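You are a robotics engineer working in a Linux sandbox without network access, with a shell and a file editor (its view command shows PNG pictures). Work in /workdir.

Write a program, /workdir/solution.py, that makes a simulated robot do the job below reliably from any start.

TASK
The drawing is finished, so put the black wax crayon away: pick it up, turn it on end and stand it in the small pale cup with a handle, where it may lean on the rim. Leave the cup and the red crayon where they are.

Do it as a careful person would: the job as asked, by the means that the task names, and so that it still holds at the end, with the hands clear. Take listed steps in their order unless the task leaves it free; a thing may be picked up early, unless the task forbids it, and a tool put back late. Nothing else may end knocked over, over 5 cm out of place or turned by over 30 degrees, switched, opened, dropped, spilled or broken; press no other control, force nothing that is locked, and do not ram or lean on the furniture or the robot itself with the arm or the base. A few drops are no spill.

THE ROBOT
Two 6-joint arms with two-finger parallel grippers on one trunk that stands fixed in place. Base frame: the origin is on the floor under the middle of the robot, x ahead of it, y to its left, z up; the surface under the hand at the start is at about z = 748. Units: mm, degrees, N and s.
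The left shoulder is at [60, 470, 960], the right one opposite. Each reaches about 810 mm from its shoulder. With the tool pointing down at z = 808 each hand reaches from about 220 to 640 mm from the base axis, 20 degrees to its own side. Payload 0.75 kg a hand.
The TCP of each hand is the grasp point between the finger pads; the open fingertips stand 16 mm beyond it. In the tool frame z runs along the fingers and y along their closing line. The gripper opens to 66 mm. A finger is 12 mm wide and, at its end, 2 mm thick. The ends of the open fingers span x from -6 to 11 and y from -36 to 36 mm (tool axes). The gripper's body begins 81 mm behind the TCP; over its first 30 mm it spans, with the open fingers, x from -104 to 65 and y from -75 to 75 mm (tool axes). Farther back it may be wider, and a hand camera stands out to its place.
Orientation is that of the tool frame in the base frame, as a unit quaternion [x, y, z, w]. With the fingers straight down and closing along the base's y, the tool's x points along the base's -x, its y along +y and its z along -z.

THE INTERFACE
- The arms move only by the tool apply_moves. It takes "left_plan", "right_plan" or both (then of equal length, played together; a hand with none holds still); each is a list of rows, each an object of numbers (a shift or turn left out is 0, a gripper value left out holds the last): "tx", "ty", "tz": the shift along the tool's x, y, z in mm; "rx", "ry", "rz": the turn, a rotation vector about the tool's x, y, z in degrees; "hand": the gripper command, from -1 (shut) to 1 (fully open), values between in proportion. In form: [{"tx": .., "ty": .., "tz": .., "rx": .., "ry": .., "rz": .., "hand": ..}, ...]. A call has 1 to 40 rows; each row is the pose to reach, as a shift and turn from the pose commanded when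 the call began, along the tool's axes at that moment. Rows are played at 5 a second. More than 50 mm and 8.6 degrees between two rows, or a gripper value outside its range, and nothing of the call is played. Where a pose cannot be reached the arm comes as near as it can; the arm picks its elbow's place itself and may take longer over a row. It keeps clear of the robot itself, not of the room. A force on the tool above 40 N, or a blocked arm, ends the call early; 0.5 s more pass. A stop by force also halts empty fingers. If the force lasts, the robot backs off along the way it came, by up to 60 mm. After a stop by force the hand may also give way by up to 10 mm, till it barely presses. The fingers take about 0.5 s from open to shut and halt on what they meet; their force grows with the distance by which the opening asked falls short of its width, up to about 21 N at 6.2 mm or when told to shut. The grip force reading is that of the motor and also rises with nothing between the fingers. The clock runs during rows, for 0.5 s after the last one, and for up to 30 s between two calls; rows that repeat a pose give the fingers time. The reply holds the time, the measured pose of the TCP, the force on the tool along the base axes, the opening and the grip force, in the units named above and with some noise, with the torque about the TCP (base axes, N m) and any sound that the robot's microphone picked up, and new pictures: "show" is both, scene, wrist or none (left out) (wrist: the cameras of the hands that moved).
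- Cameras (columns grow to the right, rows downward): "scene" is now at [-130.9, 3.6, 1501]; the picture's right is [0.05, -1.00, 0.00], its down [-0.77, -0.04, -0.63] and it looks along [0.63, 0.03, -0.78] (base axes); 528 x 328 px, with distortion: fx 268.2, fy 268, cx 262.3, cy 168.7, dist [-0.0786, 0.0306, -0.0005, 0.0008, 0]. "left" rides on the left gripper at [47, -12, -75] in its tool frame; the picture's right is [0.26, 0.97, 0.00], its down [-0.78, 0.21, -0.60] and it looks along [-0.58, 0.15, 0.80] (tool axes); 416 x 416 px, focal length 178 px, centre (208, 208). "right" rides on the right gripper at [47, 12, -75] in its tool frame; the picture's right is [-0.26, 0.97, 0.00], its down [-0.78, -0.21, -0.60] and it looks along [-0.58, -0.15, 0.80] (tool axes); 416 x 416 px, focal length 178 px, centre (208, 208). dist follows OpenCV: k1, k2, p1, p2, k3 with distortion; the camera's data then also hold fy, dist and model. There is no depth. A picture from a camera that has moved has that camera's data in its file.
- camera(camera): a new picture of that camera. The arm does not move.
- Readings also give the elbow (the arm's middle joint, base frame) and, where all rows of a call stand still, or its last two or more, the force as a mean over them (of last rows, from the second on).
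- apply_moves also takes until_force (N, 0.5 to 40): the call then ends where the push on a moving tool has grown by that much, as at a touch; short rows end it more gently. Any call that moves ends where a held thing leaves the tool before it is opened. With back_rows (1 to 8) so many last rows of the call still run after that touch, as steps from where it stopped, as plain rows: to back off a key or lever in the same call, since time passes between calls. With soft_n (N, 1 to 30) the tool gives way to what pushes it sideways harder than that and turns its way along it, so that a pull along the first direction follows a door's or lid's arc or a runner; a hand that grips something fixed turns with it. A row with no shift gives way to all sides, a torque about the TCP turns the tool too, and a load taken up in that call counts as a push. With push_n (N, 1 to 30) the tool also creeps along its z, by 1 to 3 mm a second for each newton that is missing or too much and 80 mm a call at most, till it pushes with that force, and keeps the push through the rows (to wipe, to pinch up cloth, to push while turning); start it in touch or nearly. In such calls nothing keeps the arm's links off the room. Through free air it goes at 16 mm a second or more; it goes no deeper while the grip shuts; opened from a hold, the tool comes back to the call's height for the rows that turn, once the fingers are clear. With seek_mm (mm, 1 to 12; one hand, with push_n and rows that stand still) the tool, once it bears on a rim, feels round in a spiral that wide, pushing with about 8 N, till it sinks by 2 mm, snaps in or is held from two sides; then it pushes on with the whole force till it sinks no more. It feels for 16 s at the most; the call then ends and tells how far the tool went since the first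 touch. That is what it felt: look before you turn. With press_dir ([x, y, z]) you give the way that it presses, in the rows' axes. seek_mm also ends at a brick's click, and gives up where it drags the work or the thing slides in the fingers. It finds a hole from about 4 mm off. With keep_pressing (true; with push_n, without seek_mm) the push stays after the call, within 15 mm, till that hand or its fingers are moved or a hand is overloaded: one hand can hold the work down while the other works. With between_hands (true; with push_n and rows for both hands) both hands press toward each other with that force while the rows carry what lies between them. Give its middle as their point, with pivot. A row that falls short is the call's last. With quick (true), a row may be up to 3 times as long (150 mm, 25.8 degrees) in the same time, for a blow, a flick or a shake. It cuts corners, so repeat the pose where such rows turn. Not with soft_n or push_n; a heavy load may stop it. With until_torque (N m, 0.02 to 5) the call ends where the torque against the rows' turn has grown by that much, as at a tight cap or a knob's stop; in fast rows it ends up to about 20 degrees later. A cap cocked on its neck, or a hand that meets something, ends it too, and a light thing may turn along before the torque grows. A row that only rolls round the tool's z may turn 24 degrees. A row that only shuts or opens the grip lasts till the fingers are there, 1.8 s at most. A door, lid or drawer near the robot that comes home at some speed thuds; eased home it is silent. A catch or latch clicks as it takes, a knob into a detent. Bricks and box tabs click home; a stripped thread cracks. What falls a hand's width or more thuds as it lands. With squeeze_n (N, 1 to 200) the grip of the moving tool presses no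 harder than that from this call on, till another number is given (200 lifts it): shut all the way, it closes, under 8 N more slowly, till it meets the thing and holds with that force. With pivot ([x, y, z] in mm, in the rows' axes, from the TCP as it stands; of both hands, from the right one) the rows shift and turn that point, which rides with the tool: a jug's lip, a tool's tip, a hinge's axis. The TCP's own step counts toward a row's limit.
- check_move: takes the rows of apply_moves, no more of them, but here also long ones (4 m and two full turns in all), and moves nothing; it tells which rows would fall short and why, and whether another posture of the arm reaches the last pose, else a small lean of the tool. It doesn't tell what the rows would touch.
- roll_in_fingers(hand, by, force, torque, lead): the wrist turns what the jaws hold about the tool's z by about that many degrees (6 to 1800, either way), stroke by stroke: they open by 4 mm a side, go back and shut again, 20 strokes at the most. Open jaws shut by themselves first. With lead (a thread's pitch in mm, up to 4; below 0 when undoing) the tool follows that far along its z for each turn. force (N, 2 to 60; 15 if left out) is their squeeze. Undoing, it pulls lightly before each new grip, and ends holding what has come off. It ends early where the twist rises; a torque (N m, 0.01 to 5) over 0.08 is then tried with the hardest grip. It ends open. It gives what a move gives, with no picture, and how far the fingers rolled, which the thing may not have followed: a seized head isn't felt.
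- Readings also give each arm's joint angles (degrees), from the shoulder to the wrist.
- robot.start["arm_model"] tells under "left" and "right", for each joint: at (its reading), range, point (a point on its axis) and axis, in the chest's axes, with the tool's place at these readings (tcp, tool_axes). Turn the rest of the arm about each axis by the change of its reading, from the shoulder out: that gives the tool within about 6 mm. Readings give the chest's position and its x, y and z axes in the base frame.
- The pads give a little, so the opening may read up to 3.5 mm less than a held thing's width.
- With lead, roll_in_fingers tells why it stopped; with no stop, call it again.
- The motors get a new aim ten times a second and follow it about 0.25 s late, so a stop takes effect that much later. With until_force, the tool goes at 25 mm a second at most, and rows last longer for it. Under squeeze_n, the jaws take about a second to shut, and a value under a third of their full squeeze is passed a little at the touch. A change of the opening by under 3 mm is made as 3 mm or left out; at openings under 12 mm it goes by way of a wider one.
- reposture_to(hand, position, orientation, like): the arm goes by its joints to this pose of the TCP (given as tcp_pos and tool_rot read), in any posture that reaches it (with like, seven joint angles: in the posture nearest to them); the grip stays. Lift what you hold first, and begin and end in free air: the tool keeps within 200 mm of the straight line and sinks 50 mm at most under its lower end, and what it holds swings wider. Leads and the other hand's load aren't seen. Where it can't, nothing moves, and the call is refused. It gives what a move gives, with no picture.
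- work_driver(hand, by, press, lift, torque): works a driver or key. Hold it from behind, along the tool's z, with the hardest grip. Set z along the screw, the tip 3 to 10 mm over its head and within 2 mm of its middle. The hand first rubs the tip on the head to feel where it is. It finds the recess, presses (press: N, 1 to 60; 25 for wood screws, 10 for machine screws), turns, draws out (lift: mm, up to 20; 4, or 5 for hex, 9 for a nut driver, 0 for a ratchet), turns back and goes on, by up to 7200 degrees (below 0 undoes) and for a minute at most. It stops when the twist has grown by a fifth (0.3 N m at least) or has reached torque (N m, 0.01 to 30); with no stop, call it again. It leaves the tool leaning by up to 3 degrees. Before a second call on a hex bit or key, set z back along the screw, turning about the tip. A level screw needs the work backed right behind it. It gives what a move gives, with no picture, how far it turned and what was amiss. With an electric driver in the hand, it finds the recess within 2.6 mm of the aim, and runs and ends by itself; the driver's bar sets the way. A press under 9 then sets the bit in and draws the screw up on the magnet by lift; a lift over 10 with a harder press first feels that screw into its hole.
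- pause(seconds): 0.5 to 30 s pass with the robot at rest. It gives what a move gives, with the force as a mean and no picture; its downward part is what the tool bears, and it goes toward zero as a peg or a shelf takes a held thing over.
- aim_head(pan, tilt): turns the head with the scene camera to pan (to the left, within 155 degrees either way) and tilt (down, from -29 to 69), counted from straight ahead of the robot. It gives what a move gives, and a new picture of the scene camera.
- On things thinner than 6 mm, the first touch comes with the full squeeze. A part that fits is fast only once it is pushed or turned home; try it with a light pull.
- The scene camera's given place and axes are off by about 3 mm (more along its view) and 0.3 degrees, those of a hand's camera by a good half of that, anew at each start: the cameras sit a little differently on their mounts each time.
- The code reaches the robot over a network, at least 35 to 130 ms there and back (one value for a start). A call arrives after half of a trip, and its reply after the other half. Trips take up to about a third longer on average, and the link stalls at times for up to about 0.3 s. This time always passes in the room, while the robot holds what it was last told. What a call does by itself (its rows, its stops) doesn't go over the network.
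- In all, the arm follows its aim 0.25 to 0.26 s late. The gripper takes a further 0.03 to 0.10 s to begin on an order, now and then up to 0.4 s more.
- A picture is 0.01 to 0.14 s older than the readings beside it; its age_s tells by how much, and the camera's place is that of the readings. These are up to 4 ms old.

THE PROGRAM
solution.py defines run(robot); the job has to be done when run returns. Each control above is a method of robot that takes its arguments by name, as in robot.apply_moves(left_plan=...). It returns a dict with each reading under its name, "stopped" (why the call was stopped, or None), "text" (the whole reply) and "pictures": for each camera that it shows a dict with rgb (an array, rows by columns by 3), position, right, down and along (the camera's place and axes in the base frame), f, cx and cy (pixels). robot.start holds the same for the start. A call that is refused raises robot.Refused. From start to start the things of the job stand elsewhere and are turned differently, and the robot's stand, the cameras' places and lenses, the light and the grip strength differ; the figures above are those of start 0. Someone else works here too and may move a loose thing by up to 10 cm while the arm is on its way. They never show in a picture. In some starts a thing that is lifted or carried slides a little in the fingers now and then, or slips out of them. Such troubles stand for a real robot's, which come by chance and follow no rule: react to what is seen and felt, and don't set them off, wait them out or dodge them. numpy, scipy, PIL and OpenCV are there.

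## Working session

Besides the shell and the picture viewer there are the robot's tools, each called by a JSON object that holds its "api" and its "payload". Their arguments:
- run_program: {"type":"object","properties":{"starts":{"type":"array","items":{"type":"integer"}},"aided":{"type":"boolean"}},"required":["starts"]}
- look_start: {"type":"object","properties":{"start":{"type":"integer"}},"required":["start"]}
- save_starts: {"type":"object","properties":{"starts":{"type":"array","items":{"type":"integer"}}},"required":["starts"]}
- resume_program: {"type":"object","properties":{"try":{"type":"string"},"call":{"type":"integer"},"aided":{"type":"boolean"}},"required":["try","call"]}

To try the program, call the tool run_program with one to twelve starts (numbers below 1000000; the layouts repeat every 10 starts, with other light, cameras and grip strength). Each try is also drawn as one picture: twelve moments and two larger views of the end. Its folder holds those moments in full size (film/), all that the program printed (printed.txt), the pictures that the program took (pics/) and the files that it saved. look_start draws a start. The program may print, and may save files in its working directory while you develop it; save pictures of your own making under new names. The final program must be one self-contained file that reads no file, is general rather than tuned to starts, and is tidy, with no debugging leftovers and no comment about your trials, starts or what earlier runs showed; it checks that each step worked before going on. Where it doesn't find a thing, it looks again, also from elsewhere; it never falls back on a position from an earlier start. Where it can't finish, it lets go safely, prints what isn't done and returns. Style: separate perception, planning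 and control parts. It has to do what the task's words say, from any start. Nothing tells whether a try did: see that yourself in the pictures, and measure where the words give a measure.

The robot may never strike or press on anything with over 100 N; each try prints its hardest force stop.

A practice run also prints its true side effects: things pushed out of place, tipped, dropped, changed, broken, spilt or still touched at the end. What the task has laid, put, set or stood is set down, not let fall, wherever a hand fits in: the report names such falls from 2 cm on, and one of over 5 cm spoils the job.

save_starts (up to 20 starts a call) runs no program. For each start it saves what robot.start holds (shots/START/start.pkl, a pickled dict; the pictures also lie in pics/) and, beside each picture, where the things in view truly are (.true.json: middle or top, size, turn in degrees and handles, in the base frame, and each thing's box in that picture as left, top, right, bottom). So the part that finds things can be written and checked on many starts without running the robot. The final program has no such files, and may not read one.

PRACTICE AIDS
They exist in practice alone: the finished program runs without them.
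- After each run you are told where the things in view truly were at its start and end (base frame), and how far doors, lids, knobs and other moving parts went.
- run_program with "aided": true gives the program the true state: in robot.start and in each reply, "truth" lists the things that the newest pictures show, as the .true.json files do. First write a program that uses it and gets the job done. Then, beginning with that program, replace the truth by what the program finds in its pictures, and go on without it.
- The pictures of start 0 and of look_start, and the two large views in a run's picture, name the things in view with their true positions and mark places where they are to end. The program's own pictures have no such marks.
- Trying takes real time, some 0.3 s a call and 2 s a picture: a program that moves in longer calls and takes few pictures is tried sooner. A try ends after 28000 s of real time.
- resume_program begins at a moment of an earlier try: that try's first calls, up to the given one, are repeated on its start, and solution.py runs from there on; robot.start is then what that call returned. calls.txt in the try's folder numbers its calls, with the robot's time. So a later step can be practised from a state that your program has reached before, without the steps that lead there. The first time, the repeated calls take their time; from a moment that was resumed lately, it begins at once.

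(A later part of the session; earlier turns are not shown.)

View /workdir/tmp/m.png

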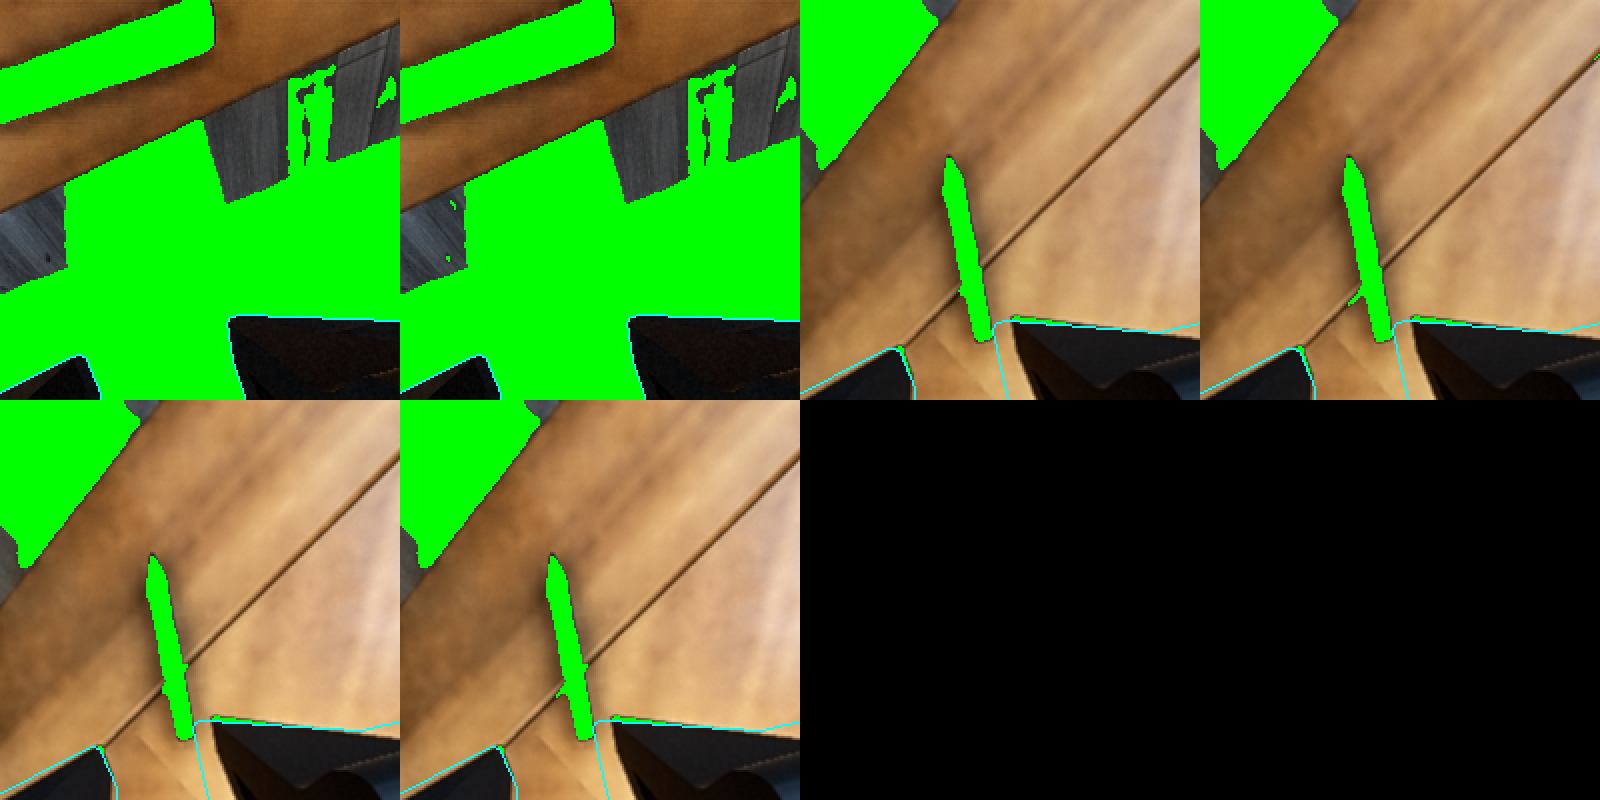

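```bash
cd /workdir && cat dev/build.sh && wc -l dev/p*.py && cat dev/p0_head.py dev/p1_see.py
```

```text
cd /workdir; cat dev/p0_head.py dev/p1_see.py dev/p2_plan.py dev/p3_act.py dev/p9_dev.py > solution.py; python3 -c "import solution"
    52 dev/p0_head.py
   386 dev/p1_see.py
   376 dev/p1_see_v010.py
   370 dev/p2_plan.py
   250 dev/p2_plan_old.py
   346 dev/p2_plan_v010.py
   362 dev/p2_plan_v013.py
   382 dev/p3_act.py
   343 dev/p3_act_v010.py
   372 dev/p3_act_v013.py
     7 dev/p8_collect.py
    45 dev/p8_hooks.py
    47 dev/p9_dev.py
  3338 total
"""Stand the black wax crayon in the espresso cup.

The crayon is pinched near one end with the hand leaning, turned on end by
swinging the hand over, and lowered into the cup under the hand's camera.
Units are mm and degrees, in the base frame unless stated otherwise.
"""
from contextlib import suppress
from dataclasses import dataclass, replace
from functools import cache

import cv2
import numpy as np
from scipy import ndimage, optimize
from scipy.spatial.transform import Rotation

UP = np.array([0.0, 0.0, 1.0])
TABLE_Z = 748.0
DECK_FRONT_X, DECK_BOTTOM_Z, DECK_TOP_Z = 175.0, 790.0, 835.0   # the plate that carries the arms

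CRAYON_LENGTH, CRAYON_RADIUS = 83.0, 5.5
CUP_HEIGHT, CUP_DEPTH, CUP_RADIUS, CUP_HANDLE_REACH = 58.0, 50.0, 30.0, 66.0

FULL_OPENING = 66.0
FINGER_END = 16.0                           # beyond the TCP
FINGER_HALF_WIDTH = 6.0


def unit(vector):
    return vector / np.linalg.norm(vector, axis=-1, keepdims=True)


def level(heading):
    """The level unit vector that points along a heading."""
    angle = np.radians(heading)
    return np.stack([np.cos(angle), np.sin(angle), np.zeros_like(angle)], -1)


def heading_of(vector):
    return np.degrees(np.arctan2(vector[..., 1], vector[..., 0]))


def wrap(angle):
    return (angle + 180.0) % 360.0 - 180.0


def axis_turn(old, new):
    """The smaller turn between two headings of a thing whose ends count alike."""
    return wrap(2 * (new - old)) / 2


def grid(*ranges):
    return np.stack(np.meshgrid(*ranges, indexing="ij"), -1).reshape(-1, len(ranges))
# ---------------------------------------------------------------- perception

TABLE_AREA = ((150.0, 625.0), (-560.0, 560.0))      # x and y ranges in which things are sought
RIM_RINGS = ((29.3, 1.5), (25.7, 1.0))              # radius, and depth under the cup's top
CUP_FOOT_ROUNDING = 12.0
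HANDLE_LINE = ((42, 11), (50, 10), (57, 14), (60, 22), (57, 31), (50, 38))   # likewise


@dataclass
class Crayon:
    """A crayon that lies on the table."""
    centre: np.ndarray
    heading: float

    @property
    def ends(self):
        half = level(self.heading) * CRAYON_LENGTH / 2
        return self.centre - half, self.centre + half

    def is_near(self, other, distance, angle):
        turn = axis_turn(self.heading, other.heading)
        return np.linalg.norm(self.centre - other.centre) < distance and abs(turn) < angle


@dataclass
class Cup:
    """The middle of the cup's top, its axis, and its handle's heading where that is known."""
    rim: np.ndarray
    axis: np.ndarray
    handle: float = None


@dataclass
class Layout:
    cup: Cup
    crayon: Crayon
    others: list


class View:
    """A picture with its camera."""

    def __init__(self, picture):
        self.rgb = np.asarray(picture["rgb"], np.float32) / 255.0
        self.position = np.asarray(picture["position"], float)
        self.axes = np.array([picture["right"], picture["down"], picture["along"]], float)
        self.focal = np.array([picture["f"], picture.get("fy", picture["f"])], float)
        self.centre = np.array([picture["cx"], picture["cy"]], float) - 0.5
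        self.dist = np.asarray(picture.get("dist", np.zeros(5)), float)
        self.hidden = np.zeros(self.rgb.shape[:2], bool)
        self.brightness = cv2.GaussianBlur(self.rgb[..., 0], (0, 0), 0.6)

    def project(self, points):
        seen = (points - self.position) @ self.axes.T
        flat = np.clip(seen[..., :2] / np.maximum(seen[..., 2:], 1.0), -20.0, 20.0)
        if self.dist.any():
            k1, k2, p1, p2, k3 = self.dist
            x, y = flat[..., 0], flat[..., 1]
            r2 = np.minimum(x * x + y * y, 2.0)
            gain = 1 + r2 * (k1 + r2 * (k2 + r2 * k3))
            flat = np.stack([x * gain + 2 * p1 * x * y + p2 * (r2 + 2 * x * x),
                             y * gain + 2 * p2 * x * y + p1 * (r2 + 2 * y * y)], -1)
        return flat * self.focal + self.centre

    def rays(self, pixels):
        flat = (np.reshape(pixels, (-1, 1, 2)) - self.centre) / self.focal
        flat = cv2.undistortPoints(flat, np.eye(3), self.dist)[:, 0]
        return np.c_[flat, np.ones(len(flat))] @ self.axes

    def on_level(self, pixels, z):
        rays = self.rays(pixels)
        return self.position + rays * (z - self.position[2]) / np.minimum(rays[:, 2:], -1e-3)

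    def sample(self, image, points, outside=np.nan):
        """The values of a one-channel image where the points appear."""
        pixels = self.project(points)
        return ndimage.map_coordinates(image, [pixels[..., 1], pixels[..., 0]], order=1, cval=outside)

    def hide(self, points, border=3):
        """Marks what lies behind the convex hull of the points as unseen."""
        hull = cv2.convexHull(np.round(self.project(points)).astype(np.int32))
        mask = np.zeros(self.hidden.shape, np.uint8)
        cv2.fillConvexPoly(mask, hull, 1)
        cv2.polylines(mask, [hull], True, 1, 2 * border)
        self.hidden |= mask > 0

    @property
    def warmth(self):
        """How orange each pixel is: high on the wood, low on the cup."""
        red, blue = self.rgb[..., 0], self.rgb[..., 2]
        return (red - blue) / (red + blue + 0.08)


def finger_hulls(opening):
    """Convex parts that cover the two fingers, in the tool frame."""
    blade = [(-6, 0, 16), (6, 0, 16), (-6, 2, 16), (6, 2, 16),
             (-15, 0, -48), (16, 0, -48), (-15, 26, -27), (16, 26, -27)]
    root = [(x, y, z) for x in (-15, 18) for y, z in ((2, -48), (18, -28), (34, -28), (44, -48), (44, -72), (6, -72))]
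    return [(np.array(part, float) + (0, opening / 2, 0)) * (1, side, 1) for part in (blade, root) for side in (-1, 1)]


def find_crayons(view, size_slack):
    """The black and the red crayons that lie in full view, as two lists.

    Their distance is taken from the table's height; size_slack is the share by
    which a black one's length may then differ from the true one.
    """
    across = 2 * CRAYON_RADIUS * view.focal[0] / max(view.position[2] - TABLE_Z, 60.0)
    smooth = cv2.GaussianBlur(view.rgb, (0, 0), max(0.7, across / 12))
    red, green = smooth[..., 0], smooth[..., 1]
    kernel = np.ones((2 * int(1.2 * across + 3) + 1,) * 2, np.uint8)

    def against_surroundings(channel):
        return channel / (cv2.morphologyEx(channel, cv2.MORPH_CLOSE, kernel) + 0.01)

    warm = view.warmth > 0.07
    wood_level = np.median(np.r_[red[warm & (red > 0.25)], 1.0])
    wood = red > np.where(warm, 0.3, 0.9) * wood_level      # glare takes its colour
    hue = (green + 0.03) / (red + 0.03)
    is_red = (against_surroundings(hue) < 0.75) & (hue < 0.58) & (red > 0.3 * wood_level)
    is_dark = (against_surroundings(red) < (0.45 if across > 7 else 0.55)) | (red < 0.3 * wood_level)
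    is_black = (red - green < 0.28 * wood_level) & ~is_red
    black = []
    if across > 7:
        core = ndimage.binary_opening(is_dark & (cv2.blur(view.warmth, (3, 3)) < 0.33), np.ones((3, 3)))
        without_shadows = ndimage.binary_dilation(core, iterations=3, mask=is_dark)
        black = lying_sticks(view, without_shadows, is_black, wood, size_slack)
    return (black or lying_sticks(view, is_dark, is_black, wood, size_slack),
            lying_sticks(view, is_red, red - green > 0.22 * wood_level, wood, 0.6))


def lying_sticks(view, mask, colour, wood, size_slack):
    """The blobs of a mask with a crayon's shape, that colour and wood around them, as points on the table."""
    labels, _ = ndimage.label(mask & ~view.hidden, np.ones((3, 3)))
    sizes = np.bincount(labels.ravel())
    unseen = ndimage.binary_dilation(view.hidden, border_value=1)
    found = []
    for index in np.flatnonzero((sizes >= 15) & (sizes < 8000)):
        blob = labels == index
        points = view.on_level(np.argwhere(blob)[:, ::-1], TABLE_Z + CRAYON_RADIUS)
        middle, along, ahead = long_axis(points)
        length, width = np.ptp(ahead), np.sqrt(12) * np.std((points - middle) @ np.cross(UP, along))
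        inside = all(low < value < high for value, (low, high) in zip(middle, TABLE_AREA))
        if not (inside and abs(length / CRAYON_LENGTH - 1) < size_slack and 4.0 < width < 0.3 * length):
            continue
        around = ndimage.binary_dilation(blob, iterations=5) & ~ndimage.binary_dilation(blob, iterations=2)
        if not unseen[blob].any() and colour[blob].mean() > 0.5 and wood[around & ~unseen].mean() > 0.6:
            found.append(points)
    return found


def long_axis(points):
    """The points' middle, their main direction, and their places along it."""
    middle = points.mean(0)
    along = np.linalg.svd(points - middle, full_matrices=False)[2][0]
    return middle, along, (points - middle) @ along


def crayon_at(points, eye):
    """The crayon that covers these points of the table, and its apparent length."""
    middle, along, ahead = long_axis(points)
    aside = (points - middle) @ np.cross(UP, along)
    ends = np.array([ahead.min(), ahead.max()])
    widths = [np.ptp(aside[np.abs(ahead - end) < 0.08 * np.ptp(ahead)]) for end in ends]
    blunt = int(np.argmax(widths))
    ray = middle + ends[blunt] * along - eye
    ends[blunt] -= np.sign(ends[blunt]) * min(CRAYON_RADIUS * abs(ray @ along / ray[2]), 4.0)
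    return Crayon(middle + ends.mean() * along, float(heading_of(along))), np.ptp(ends)


def crayons_from_afar(view):
    """The black crayons (the one of the truest length first) and the red ones on the table."""
    black, red = ([crayon_at(points, view.position) for points in sticks] for sticks in find_crayons(view, 0.35))
    black.sort(key=lambda found: abs(found[1] - CRAYON_LENGTH))
    return [crayon for crayon, _ in black], [crayon for crayon, _ in red]


def crayon_close_by(view):
    """The black crayon under a hand's camera, with its distance taken from its length, or None."""
    sticks = find_crayons(view, 0.25)[0]
    if not sticks:
        return None
    crayon, length = min((crayon_at(points, view.position) for points in sticks),
                         key=lambda found: abs(found[1] - CRAYON_LENGTH))
    length += 1.5 * (view.position[2] - TABLE_Z) / view.focal[0]    # what blur takes off the point
    return replace(crayon, centre=view.position + (crayon.centre - view.position) * CRAYON_LENGTH / length)


def stick_profile(view, start, direction, distances):
    """The brightness along a line in space, and on the darker side of a crayon lying on that line."""
    points = start + distances[:, None] * direction
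    aside = unit(np.cross(direction, start - view.position))

    def darkest(offsets):
        return np.min([view.sample(view.brightness, points + offset * aside) for offset in offsets], 0)

    return darkest((-2.0, -1.0, 0.0, 1.0, 2.0)), darkest((-10.0, 10.0))


def free_length(view, pinch, direction):
    """How far a held crayon is seen to stand out from the pinch, or None."""
    distances = np.arange(18.0, CRAYON_LENGTH + 10.0, 0.5)
    on, beside = stick_profile(view, pinch, direction, distances)
    black = np.quantile(on[:40], 0.4)
    contrast = np.nan_to_num(beside - black)
    present = np.nan_to_num(1.0 - 2.0 * np.clip((on - black) / np.maximum(contrast, 0.05), 0, 1))
    evidence = np.cumsum(present * np.clip(contrast / 0.15, 0, 1))
    last = int(np.argmax(evidence))
    ends_in_view = evidence[last] - evidence[last:].min() > 2.0
    return distances[last] if black < 0.35 and evidence[last] > 8.0 and ends_in_view else None


class Edges:
    """How strongly a view shows an edge at each pixel and in each direction."""

    DIRECTIONS = 12
    UNSEEN = 0.22

    def __init__(self, view, spread):
        self.view = view
        image = cv2.GaussianBlur(np.sqrt(view.rgb + 0.02), (0, 0), 0.7)
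        gx, gy = (cv2.Sobel(image, cv2.CV_32F, *order, scale=0.125) for order in ((1, 0), (0, 1)))
        xx, xy, yy = ((a * b).sum(-1) for a, b in ((gx, gx), (gx, gy), (gy, gy)))
        layers = []
        for angle in np.linspace(0, np.pi, self.DIRECTIONS + 1):
            cos, sin = float(np.cos(angle)), float(np.sin(angle))
            along = np.maximum(cos * cos * xx + 2 * cos * sin * xy + sin * sin * yy, 0)
            strength = np.maximum(np.sqrt(np.maximum(xx + yy - along, 0)) - 1.5 * np.sqrt(along), 0)
            layer = np.where(view.hidden, np.float32(self.UNSEEN), strength / (strength + 0.025))
            layers.append(cv2.GaussianBlur(layer, (0, 0), spread))
        self.layers = np.array(layers)

    def along(self, points, tangents):
        pixels = self.view.project(points)
        step = self.view.project(points + tangents) - pixels
        layer = np.arctan2(step[..., 1], step[..., 0]) % np.pi * self.DIRECTIONS / np.pi
        return ndimage.map_coordinates(self.layers, [layer, pixels[..., 1], pixels[..., 0]],
                                       order=1, cval=self.UNSEEN)


def cup_contours(rims, axis, eye, count):
    """Points and tangents on the rim's two rings (first) and on the outline of each cup."""
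    to_eye = eye - rims
    flat = to_eye - np.outer(to_eye @ axis, axis)
    near = unit(flat)[:, None]
    aside = np.cross(axis, near)
    rims = rims[:, None]

    def spokes(angles):
        cos, sin = np.cos(angles)[..., None], np.sin(angles)[..., None]
        return cos * near + sin * aside, cos * aside - sin * near

    outward, round_about = spokes(np.linspace(0, 2 * np.pi, count, endpoint=False)[None])
    points = [rims + radius * outward - depth * axis for radius, depth in RIM_RINGS]
    tangents = [round_about] * len(RIM_RINGS)

    flank = np.arccos(np.minimum(CUP_RADIUS / np.linalg.norm(flat, axis=1), 1.0))[:, None]
    depths = np.linspace(8.0, CUP_HEIGHT - CUP_FOOT_ROUNDING, count // 4)[:, None]
    for side in (-1, 1):
        points.append(rims + CUP_RADIUS * spokes(side * flank)[0] - depths * axis)
        tangents.append(np.broadcast_to(axis, points[-1].shape))

    outward, round_about = spokes(flank * np.linspace(-0.85, 0.85, count // 3))
    core = rims + (CUP_RADIUS - CUP_FOOT_ROUNDING) * outward - (CUP_HEIGHT - CUP_FOOT_ROUNDING) * axis
    points.append(core + CUP_FOOT_ROUNDING * unit(np.cross(round_about, eye - core)))
    tangents.append(round_about)
    return np.concatenate(points, 1), np.concatenate(tangents, 1)


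def cup_fit(edges, rims, axis, count):
    return edges.along(*cup_contours(rims, axis, edges.view.position, count)).mean(1)


def best_apart(points, scores, distance, count):
    """The best points, each at least that distance from the better ones."""
    chosen = []
    scores = scores.copy()
    while len(chosen) < count and np.isfinite(scores).any():
        chosen.append(points[np.argmax(scores)])
        scores[np.linalg.norm(points - chosen[-1], axis=1) < distance] = -np.inf
    return chosen


def find_cups(view):
    """What may be the cup: pale things amid the wood that have its outline, the likeliest first."""
    places = grid(*(np.arange(low + 30, high - 30, 5.0) for low, high in TABLE_AREA), [TABLE_Z + CUP_HEIGHT])
    circle = level(np.arange(0.0, 360.0, 30.0))
    mouth, surroundings = np.r_[16 * circle[::2], 8 * circle[1::4]], 62 * circle - 40 * UP

    def against_table(image):
        on_table = view.sample(np.where(view.hidden, np.nan, image), places - CUP_HEIGHT * UP)
        return image / max(np.quantile(np.r_[on_table[np.isfinite(on_table)], 0.0], 0.6), 0.1)

    warmth, orange = against_table(view.warmth), against_table(view.rgb[..., 0] - view.rgb[..., 2])
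    warmth[view.hidden] = 1.0
    edges = Edges(view, 0.6)

    def score(rims):
        pale = 1.0 - view.sample(warmth, rims[:, None] + mouth, 1.0).mean(1)
        amid_wood = np.quantile(view.sample(orange, rims[:, None] + surroundings, 0.0), 0.5, axis=1)
        scores = np.clip(pale / 0.45, 0.0, 1.0) * np.clip(amid_wood / 0.35, 0.0, 1.0)
        likely = scores > 0.2
        scores[likely] *= cup_fit(edges, rims[likely], UP, 24)
        return scores * likely

    nearby = grid(np.arange(-4.0, 5.0), np.arange(-4.0, 5.0), [0.0])
    rims = np.concatenate([rim + nearby for rim in best_apart(places, score(places), 15.0, 8)])
    scores = score(rims)
    DEBUG['find_cup'] = (scores.max(), np.max(scores[np.linalg.norm(rims - rims[np.argmax(scores)], axis=1) > 40], initial=0))
    scores[scores < 0.22] = -np.inf
    return [Cup(rim, UP, handle_heading(view, rim)) for rim in best_apart(rims, scores, 40.0, 3)]


def handle_heading(view, rim):
    """Where a pale arc stands out from the wood beside the cup, or None."""
    headings = np.arange(0.0, 360.0, 5.0)

    def arcs(image, turn):
        return np.stack([view.sample(image, rim + radius * level(headings + turn) - depth * UP, 0.0)
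                         for radius, depth in HANDLE_LINE[1:-1]], 1).mean(1)

    blue = view.rgb[..., 2] - 0.4 * view.rgb[..., 0]
    contrast = arcs(blue, 0.0) - np.maximum(arcs(blue, -16.0), arcs(blue, 16.0))
    best = np.argmax(contrast)
    rival = contrast[np.abs(wrap(headings - headings[best])) > 30].max()
    DEBUG['handle'] = (contrast[best], rival)
    return headings[best] if contrast[best] > 0.03 + 1.5 * max(rival, 0.0) else None


def track_cup(view, guess, reach):
    """The cup within reach of a guess, seen from close by, or None."""
    toward = unit(guess.rim - view.position)
    distance = np.linalg.norm(guess.rim - view.position)
    aside = unit(np.cross(toward, UP))
    step = 2.5 * distance / view.focal[0]
    sideways = np.arange(-reach, reach + step, step)
    offsets = grid(sideways, sideways, np.linspace(-0.6, 0.6, 2 * int(reach / 10) + 3) * reach)
    rims = guess.rim + offsets @ np.array([aside, np.cross(aside, toward), toward])
    coarse, fine = Edges(view, 2.0), Edges(view, 0.8)

    def cup_at(values):
        return values[:3], unit(guess.axis + np.r_[values[3:], 0.0] / 40.0)

    def misfit(values, edges):
        rim, axis = cup_at(values)
        strayed = np.sum(np.square((rim - guess.rim) / reach)) + np.sum(np.square((axis - UP) / 0.1))
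        return 0.006 * strayed - cup_fit(edges, rim[None], axis, 48)[0]

    fits = []
    for rim in best_apart(rims, cup_fit(coarse, rims, guess.axis, 16), 6.0, 5):
        values = np.r_[rim, 0.0, 0.0]
        for edges, size in ((coarse, 3.0), (fine, 1.5)):
            simplex = values + np.r_[np.zeros((1, 5)), size * np.eye(5)]
            fit = optimize.minimize(misfit, values, (edges,), "Nelder-Mead",
                                    options=dict(initial_simplex=simplex, xatol=0.15, fatol=1e-3))
            values = fit.x
        fits.append(fit)
    rim, axis = cup_at(min(fits, key=lambda fit: fit.fun).x)

    points, tangents = (part[0, :96] for part in cup_contours(rim[None], axis, view.position, 48))
    seen = view.sample(view.hidden.astype(np.float32), points, 1.0) < 0.5
    support = fine.along(points, tangents)[seen]
    DEBUG['track'] = (seen.mean(), support.mean() if seen.any() else 0, np.quantile(support, 0.25) if seen.any() else 0, sorted(-f.fun for f in fits)[::-1])
    if seen.mean() < 0.3 or support.mean() < 0.36 or np.quantile(support, 0.25) < 0.2:
        return None
    return replace(guess, rim=rim, axis=axis)


def stands_in_cup(view, cup):
    """Whether a black stick is seen to rise out of the cup's mouth."""
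    def ring(radius, step):
        return radius * level(np.arange(0.0, 360.0, step))

    def darkness(foot, passage):
        on, beside = stick_profile(view, passage, unit(passage - foot), np.arange(-8.0, 17.0, 1.5))
        return np.nan_to_num(np.clip(1.0 - (on + 0.02) / (beside + 1e-3), 0.0, 1.0)).mean()

    middle = np.zeros((1, 3))
    feet = cup.rim - CUP_DEPTH * cup.axis + np.r_[middle, ring(19.0, 30.0)]
    passages = cup.rim + np.r_[middle, ring(9.0, 15.0), ring(18.0, 15.0)]
    best = max(darkness(foot, passage) for foot in feet for passage in passages)
    DEBUG['in_cup'] = best
    return best > 0.5


DEBUG = {}
```

```bash
cd /workdir && cat dev/p2_plan.py
```

```text
# ------------------------------------------------------------------ planning

GRIP_INSET = 15.0           # crayon left sticking out behind the pinch
PICK_OPENING, RELEASE_OPENING = 40.0, 22.0
RAKE_GAP = 16.0             # between the fingertips and the crayon's axis, before the stroke
LOOK_DISTANCE = 95.0
PASSAGE_OFFSET = 13.0       # of the crayon from the middle of the cup's mouth, away from the hand
FLATTEST_TILT = -67.0       # at which the fingers still clear the cup's rim
TRAVEL_HEIGHTS = TABLE_Z + np.array([100.0, 135.0, 175.0, 240.0])
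CHAIRS_X, CHAIRS_Y = 540.0, 280.0               # chair backs may stand beyond both, on either side
FLOWERS_X, FLOWERS_Z = (680.0, 565.0), (930.0, 1130.0)      # the front of the vase, and of the blooms over it


def tool_axes(heading, tilt):
    """Axes of a tool whose x lies over heading and whose fingers swing by tilt toward it."""
    ahead = level(heading)
    sin, cos = np.sin(np.radians(tilt))[..., None], np.cos(np.radians(tilt))[..., None]
    x, z = cos * ahead + sin * UP, sin * ahead - cos * UP
    return np.stack([x, np.cross(z, x), z], -1)


@dataclass
class Pose:
    """A pose of the TCP with the fingers' closing line level."""
    position: np.ndarray
    heading: float
    tilt: float

    @property
    def axes(self):
        return tool_axes(self.heading, self.tilt)

    def shifted(self, shift):
        return replace(self, position=self.position + shift)

    def raised_to(self, z):
        return self.shifted(UP * max(z - self.position[2], 0.0))

    def following(self, old, new):
        """The pose that stands to a new sighting of the crayon as this one does to the old."""
        turn = axis_turn(old.heading, new.heading)
        offset = Rotation.from_euler("z", turn, degrees=True).apply(self.position - old.centre)
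        return Pose(new.centre + offset, self.heading + turn, self.tilt)

    def is_like(self, other):
        return (np.linalg.norm(self.position - other.position) < 20.0
                and abs(wrap(self.heading - other.heading)) < 15.0 and abs(self.tilt - other.tilt) < 4.0)

    def as_row(self):
        return np.r_[self.position, self.heading, self.tilt]


@dataclass
class Hold:
    """The crayon in the fingers: where it is pinched and where its free end is, in the tool frame."""
    pinch: np.ndarray
    end: np.ndarray

    @classmethod
    def as_picked(cls, tilt):
        pinch = fingertip_corner(tilt) + CRAYON_RADIUS * tool_axes(0.0, tilt)[2]
        return cls(pinch, pinch + (CRAYON_LENGTH - GRIP_INSET) * tool_axes(0.0, tilt)[0])

    @property
    def length(self):
        return np.linalg.norm(self.end - self.pinch)

    @property
    def direction(self):
        return unit(self.end - self.pinch)

    @property
    def pitch(self):
        return np.degrees(np.arctan2(self.direction[2], self.direction[0]))

    def as_seen(self, eye, length):
        """The hold whose free end the eye sees in line with the point that far out along this one.

        Sliding and turning look alike from there. They share a gain in length;
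        a loss is mostly put down to turning, since the crayon doesn't slide uphill.
        """
        eye = eye * (1.0, 0.0, 1.0)
        ray = unit(self.pinch + length * self.direction - eye)
        nearest = eye + ((self.pinch - eye) @ ray) * ray
        free = self.length + max(0.5 * (length - self.length), -4.0)
        beyond = np.sqrt(max(free ** 2 - np.sum((nearest - self.pinch) ** 2), 0.0))
        return replace(self, end=nearest + beyond * ray)

    def outline(self):
        return np.concatenate([end + 7.5 * np.r_[np.eye(3), -np.eye(3)] for end in (self.pinch, self.end)])


def fingertip_corner(tilt):
    """The corner of the fingertips that meets the table first, in the tool frame."""
    return np.array([-FINGER_HALF_WIDTH * np.sign(tilt), 0.0, FINGER_END])


def grasp_pose(crayon, heading, tilt):
    """The pose that pinches a lying crayon near its rear end, as seen along the heading."""
    ahead = level(crayon.heading) * np.sign(level(crayon.heading) @ level(heading))
    pinch = crayon.centre - (CRAYON_LENGTH / 2 - GRIP_INSET) * ahead
    return Pose(pinch - tool_axes(heading, tilt) @ Hold.as_picked(tilt).pinch, heading, tilt)


def rake_pose(crayon, heading, tilt):
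    """The pose with both fingertips on the table behind a crayon, to draw it along the heading."""
    spot = crayon.centre - RAKE_GAP * level(heading) - CRAYON_RADIUS * UP
    return Pose(spot - tool_axes(heading, tilt) @ np.array([0.0, 0.0, FINGER_END + 3.0]), heading, tilt)


def look_pose(pose):
    """A pose over a grasp or rake pose, from which the hand's camera sees the crayon ahead of the fingers."""
    return pose.shifted(-LOOK_DISTANCE * tool_axes(pose.heading, pose.tilt - 6.0)[:, 2])


def insertion_pose(cup, hold, heading, tilt):
    """The pose in which the held crayon stands on the cup's floor, just short of the rim that it is to lean on."""
    axes = tool_axes(heading, tilt)
    down = axes @ hold.direction
    passage = cup.rim - PASSAGE_OFFSET * level(heading)
    return Pose(passage + CUP_DEPTH * down / -(down @ cup.axis) - axes @ hold.end, heading, tilt)


def insertion_stages(cup, insertion):
    """The poses that lead to an insertion; the hand's camera sees the cup's mouth from each."""
    back = level(insertion.heading)
    aside = np.cross(UP, back) * np.sign(np.cross(UP, back)[0])
    return [insertion.shifted((CUP_DEPTH + over) * cup.axis + short * back + beside * aside)
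            for over, short, beside in ((24, 80, 35), (20, 35, 0), (12, 0, 0), (-15, 0, 0), (-35, 0, 0))]


def retreat_poses(insertion):
    """The way out of the cup: straight up until the fingertips are clear of the rim, then back."""
    return [insertion.shifted(25.0 * UP), insertion.shifted(30.0 * UP - 45.0 * insertion.axes[:, 2])]


def park_pose(shoulder):
    """A pose that leaves the table open to the head's camera and to the other arm."""
    return Pose(np.array([320.0, 0.92 * shoulder[1], 1000.0]), 180.0, 0.0)


def scouting_poses(shoulder):
    """Poses from which the hand's camera sees the arm's half of the table, also under the deck."""
    side = np.sign(shoulder[1])
    return [Pose(np.array([x, side * y, 930.0]), side * heading, tilt) for x, y, heading, tilt in
            ((400, 120, -90, 30), (450, 120, 0, 30), (450, 240, 0, 30), (400, 300, 0, 15))]


def sample_path(poses, step=30.0, turn=6.0):
    """Rows (x, y, z, heading, tilt) along straight legs through the poses."""
    keys = [pose.as_row() for pose in poses]
    rows = [keys[0]]
    for start, end in zip(keys, keys[1:]):
        change = end - start
        count = int(np.ceil(max(np.linalg.norm(change[:3]) / step, np.hypot(*change[3:]) / turn)))
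        rows += [start + change * (i + 1) / count for i in range(count)]
    return np.array(rows)


class Kinematics:
    """Closed-form inverse kinematics of an arm, with the elbow up and the wrist bent down."""

    def __init__(self, model, chest):
        points = np.array(model["point"])
        upper_arm = points[3] - points[1]
        self.shoulder = points[1] + chest
        self.upper = np.linalg.norm(upper_arm)
        self.fore = np.linalg.norm(points[5] - points[3])
        self.hand = np.linalg.norm(model["tcp"] - points[5])
        outward = np.cross(model["axis"][1], UP)
        self.kink = np.degrees(np.arctan2(upper_arm @ outward, upper_arm[2])) - model["at"][1]
        self.limits = np.delete(np.array(model["range"], float), 2, axis=0)
        self.limits[2, 0] = self.kink + 14.0    # short of full stretch
        self.limits[4, 0] = 6.0                 # short of a straight wrist

    def solve(self, positions, axes):
        """Joint angles, wrist points and elbow points for a series of tool poses."""
        tool_x, tool_z = axes[..., 0], axes[..., 2]
        wrist = positions - self.hand * tool_z
        span = wrist - self.shoulder
        length = np.linalg.norm(span, axis=-1)
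        swing = heading_of(span)
        bend = np.arccos(np.clip((length ** 2 - self.upper ** 2 - self.fore ** 2)
                                 / (2 * self.upper * self.fore), -1, 1))
        lift = np.arccos(span[:, 2] / length) - np.arctan2(
            self.fore * np.sin(bend), self.upper + self.fore * np.cos(bend))
        elbow = self.shoulder + self.upper * (np.sin(lift)[:, None] * level(swing) + np.cos(lift)[:, None] * UP)
        forearm = unit(wrist - elbow)
        side = level(swing + 90.0)
        pitch = np.arccos(np.clip((forearm * tool_z).sum(-1), -1, 1))
        roll = np.arctan2((tool_z * side).sum(-1), (tool_z * np.cross(side, forearm)).sum(-1))
        hinge = unit(np.cross(forearm, tool_z) + 1e-9 * side)
        spin = np.arctan2((tool_x * hinge).sum(-1), (tool_x * np.cross(hinge, tool_z)).sum(-1))
        joints = np.c_[swing, np.degrees(lift) - self.kink, np.degrees(bend) + self.kink,
                       np.degrees(np.c_[roll, pitch, spin])]
        return joints, wrist, elbow

    def margin(self, joints):
        """Degrees left to the nearest joint limit; negative where a joint would have to jump.

        The elbow's count half, as a nearly stretched arm is hard to steer.
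        """
        if len(joints) > 1 and np.abs(np.diff(joints, axis=0)).max() > 30.0:
            return -90.0
        return min(((joints - self.limits[:, 0]) * (1, 1, 0.5, 1, 1, 1)).min(), (self.limits[:, 1] - joints).min())


def hand_outline(opening, hold):
    """Points on the fingers and what they hold (first) and on the gripper's body, in the tool frame."""
    fingers = [(x, side * (opening / 2 + y), z)
               for z, xs, y in ((FINGER_END, (-6, 6), 2), (0, (-8, 10), 11), (-28, (-12, 16), 30), (-55, (-15, 18), 44))
               for x in xs for side in (-1, 1)]
    if hold is not None:
        fingers += [hold.end + 8.0 * hold.direction, (hold.end + hold.pinch) / 2]
    rail = grid((-36, 0, 36), np.linspace(-75, 75, 7), (-81, -111))
    camera = grid((35, 65), (-25, 0, 25), (-62, -100))
    rear = grid((-104, -70), (-38, 0, 38), (-81, -140))
    return np.array(fingers, float), np.r_[rail, camera, rear]


def box_distance(sideways, upward):
    """Distance to a solid, from how far a point lies beyond its side and over its top."""
    return np.hypot(np.maximum(sideways, 0), np.maximum(upward, 0)) + np.minimum(np.maximum(sideways, upward), 0)


def segment_distance(points, start, end):
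    along = np.clip((points - start) @ (end - start) / np.sum((end - start) ** 2), 0, 1)
    return np.linalg.norm(points - start - along[..., None] * (end - start), axis=-1)


def furniture_distance(points):
    """How far the points are from the robot's deck, the chairs and the flowers."""
    x, y, z = np.moveaxis(points, -1, 0)
    return np.min([box_distance(x - DECK_FRONT_X, np.maximum(z - DECK_TOP_Z, DECK_BOTTOM_Z - z)),
                   box_distance(CHAIRS_X - x, CHAIRS_Y - np.abs(y)),
                   np.interp(z, FLOWERS_Z, FLOWERS_X) - x], 0)


def ranked(options):
    """The feasible ones of the (cost, ...) options, the cheapest first."""
    return sorted((option for option in options if np.isfinite(option[0])), key=lambda option: option[0])


class Planner:
    """Chooses poses and paths for one arm among the things of a layout."""

    def __init__(self, kinematics, layout, tried=()):
        self.kinematics, self.layout, self.tried = kinematics, layout, tried

    def staleness(self, pose):
        """A cost for a pose that has been tried already, so that a new try goes another way."""
        return 5.0 * sum(pose.is_like(other) for other in self.tried)

    def thing_distance(self, points, with_cup=True):
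        """How far the points are from the furniture and from the things that are to stay where they are."""
        distances = [furniture_distance(points)]
        distances += [segment_distance(points, *other.ends) - CRAYON_RADIUS for other in self.layout.others]
        cup = self.layout.cup
        if with_cup and cup is not None:
            flat = points[..., :2] - cup.rim[:2]
            beside = np.linalg.norm(flat, axis=-1) - (CUP_HANDLE_REACH if cup.handle is None else CUP_RADIUS)
            if cup.handle is not None:
                handle_end = (CUP_HANDLE_REACH - 8) * level(cup.handle)[:2]
                beside = np.minimum(beside, segment_distance(flat, np.zeros(2), handle_end) - 10)
            distances.append(box_distance(beside, points[..., 2] - TABLE_Z - CUP_HEIGHT))
        return np.min(distances, 0)

    def strain(self, poses, opening, hold=None, into_cup=False, room=34.0):
        """A cost for going through the poses that grows as room runs out; inf where there is none."""
        rows = sample_path(poses)
        positions, axes = rows[:, :3], tool_axes(rows[:, 3], rows[:, 4])
        joints, wrist, elbow = self.kinematics.solve(positions, axes)
        margin = self.kinematics.margin(joints)
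        if margin < 2.0:
            return np.inf
        fingers, body = (positions[:, None] + np.einsum("nij,kj->nki", axes, points)
                         for points in hand_outline(opening, hold))
        links = np.stack([wrist + share * (end - wrist) for end, share in
                          ((positions, 0.25), (elbow, 0.0), (elbow, 0.25), (elbow, 0.5))], 1)
        gap = self.thing_distance(fingers, not into_cup).min() + 12.0
        if hold is not None:
            gap = min(gap, fingers[..., 2].min() - TABLE_Z)
        for points, radius in ((body, 0.0), (links, 50.0)):
            gap = min(gap, self.thing_distance(points).min() - radius, points[..., 2].min() - TABLE_Z - radius)
        if gap < 10.0:
            return np.inf
        return (max(0.0, 20.0 - margin) / 4.5) ** 2 + (7.0 * max(0.0, 1.0 - gap / room)) ** 2

    def grasps(self, crayon):
        """Ways to pinch a lying crayon, as ranked (cost, pose)."""
        options = []
        for way in (0.0, 180.0):
            for tilt, tilt_cost in ((28.0, 0.0), (22.0, 1.0), (15.0, 4.0), (8.0, 9.0)):
                for skew in (0.0, -8.0, 8.0):
                    pose = grasp_pose(crayon, crayon.heading + way + skew, tilt)
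                    cost = self.strain([look_pose(pose), pose.shifted(35 * UP), pose], PICK_OPENING)
                    options.append((cost + tilt_cost + abs(skew) / 3 + self.staleness(pose), pose))
        return ranked(options)

    def rakes(self, crayon):
        """Ways to draw a lying crayon sideways, as ranked (cost, first pose, stroke, crayon afterward)."""
        options = []
        for heading, stroke in grid(crayon.heading + np.array([-110, -90, -70, 70, 90, 110]), (40.0, 75.0)):
            after = Crayon(crayon.centre + (stroke - 5.0) * level(heading), heading + 90.0)
            if self.thing_distance(np.linspace(*after.ends, 5)).min() < 12.0:
                continue
            for tilt in (-35.0, -25.0, -12.0, 0.0, 15.0):
                pose = rake_pose(crayon, heading, tilt)
                poses = [look_pose(pose), pose.shifted(35 * UP), pose, pose.shifted(stroke * level(heading))]
                cost = self.strain(poses, PICK_OPENING) + abs(axis_turn(crayon.heading, after.heading)) / 5
                options.append((cost + self.staleness(pose), pose, stroke, after))
        return ranked(options)

    def insertions(self, hold):
        """Ways to stand the held crayon in the cup, as ranked (cost, pose)."""
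        cup = self.layout.cup
        options = []
        for heading in heading_of(self.kinematics.shoulder - cup.rim) + np.arange(-120.0, 121.0, 10.0):
            for lean, lean_cost in ((8.0, 0.0), (12.0, 0.7), (17.0, 2.0), (22.0, 4.0)):
                pose = insertion_pose(cup, hold, heading, max(hold.pitch - 90.0 + lean, FLATTEST_TILT))
                cost = self.strain([*insertion_stages(cup, pose), pose], RELEASE_OPENING, into_cup=True)
                options.append((cost + lean_cost + self.staleness(pose), pose))
        return ranked(options)

    def layings(self, hold):
        """Ways to lay the held crayon down in the open, within reach of both arms, as ranked (cost, pose)."""
        options = []
        for x, y, heading in grid((310.0, 360.0, 410.0), np.arange(-150.0, 151.0, 50.0), np.arange(90.0, 271.0, 45.0)):
            crayon = Crayon(np.array([x, y, TABLE_Z + CRAYON_RADIUS]), heading)
            pose = grasp_pose(crayon, heading, np.clip(hold.pitch, 8.0, 28.0))
            if self.thing_distance(np.linspace(*crayon.ends, 5)).min() > 35.0:
                cost = self.strain([look_pose(pose), pose], PICK_OPENING)
                options.append((cost + np.hypot(x - 340.0, y) / 30.0, pose))
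        return ranked(options)

    def route(self, start, goal, opening, hold=None):
        """Poses that lead from start up, across the table and down to goal, or None."""
        options = []
        for height, laps, inset in grid(TRAVEL_HEIGHTS, (0.0, -360.0, 360.0), (0.0, 0.3)):
            end = replace(goal, heading=start.heading + wrap(goal.heading - start.heading) + laps)
            shift = inset * (end.position - start.position)
            crossing = [start.shifted(shift).raised_to(height), end.shifted(-shift).raised_to(height)]
            for tilt in (None, 0.0, start.tilt, goal.tilt):
                poses = [pose if tilt is None else replace(pose, tilt=tilt) for pose in crossing] + [end]
                length = len(sample_path([start, *poses], step=15.0))
                options.append((self.strain([start, *poses], opening, hold, room=60.0) + length / 4.0, poses))
        options = ranked(options)
        return options[0][1] if options else None


def ways_to_fetch(planners, crayon):
    """Ranked (cost, side, pose, stroke): grasps, whose stroke is 0, and rakes that make room for one."""
    @cache
    def insertion_cost(side, tilt):
        return min([cost for cost, _ in planners[side].insertions(Hold.as_picked(tilt))], default=30.0)

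    def grasps(lying):
        return ranked((cost + insertion_cost(side, pose.tilt), side, pose, 0.0)
                      for side, planner in planners.items() for cost, pose in planner.grasps(lying))

    def least(options):
        return options[0][0] if options else 60.0

    options = grasps(crayon)
    if least(options) > 15.0:
        options += [(12.0 + cost + least(grasps(after)), side, pose, stroke)
                    for side, planner in planners.items() for cost, pose, stroke, after in planner.rakes(crayon)[:12]]
    return ranked(options)
```

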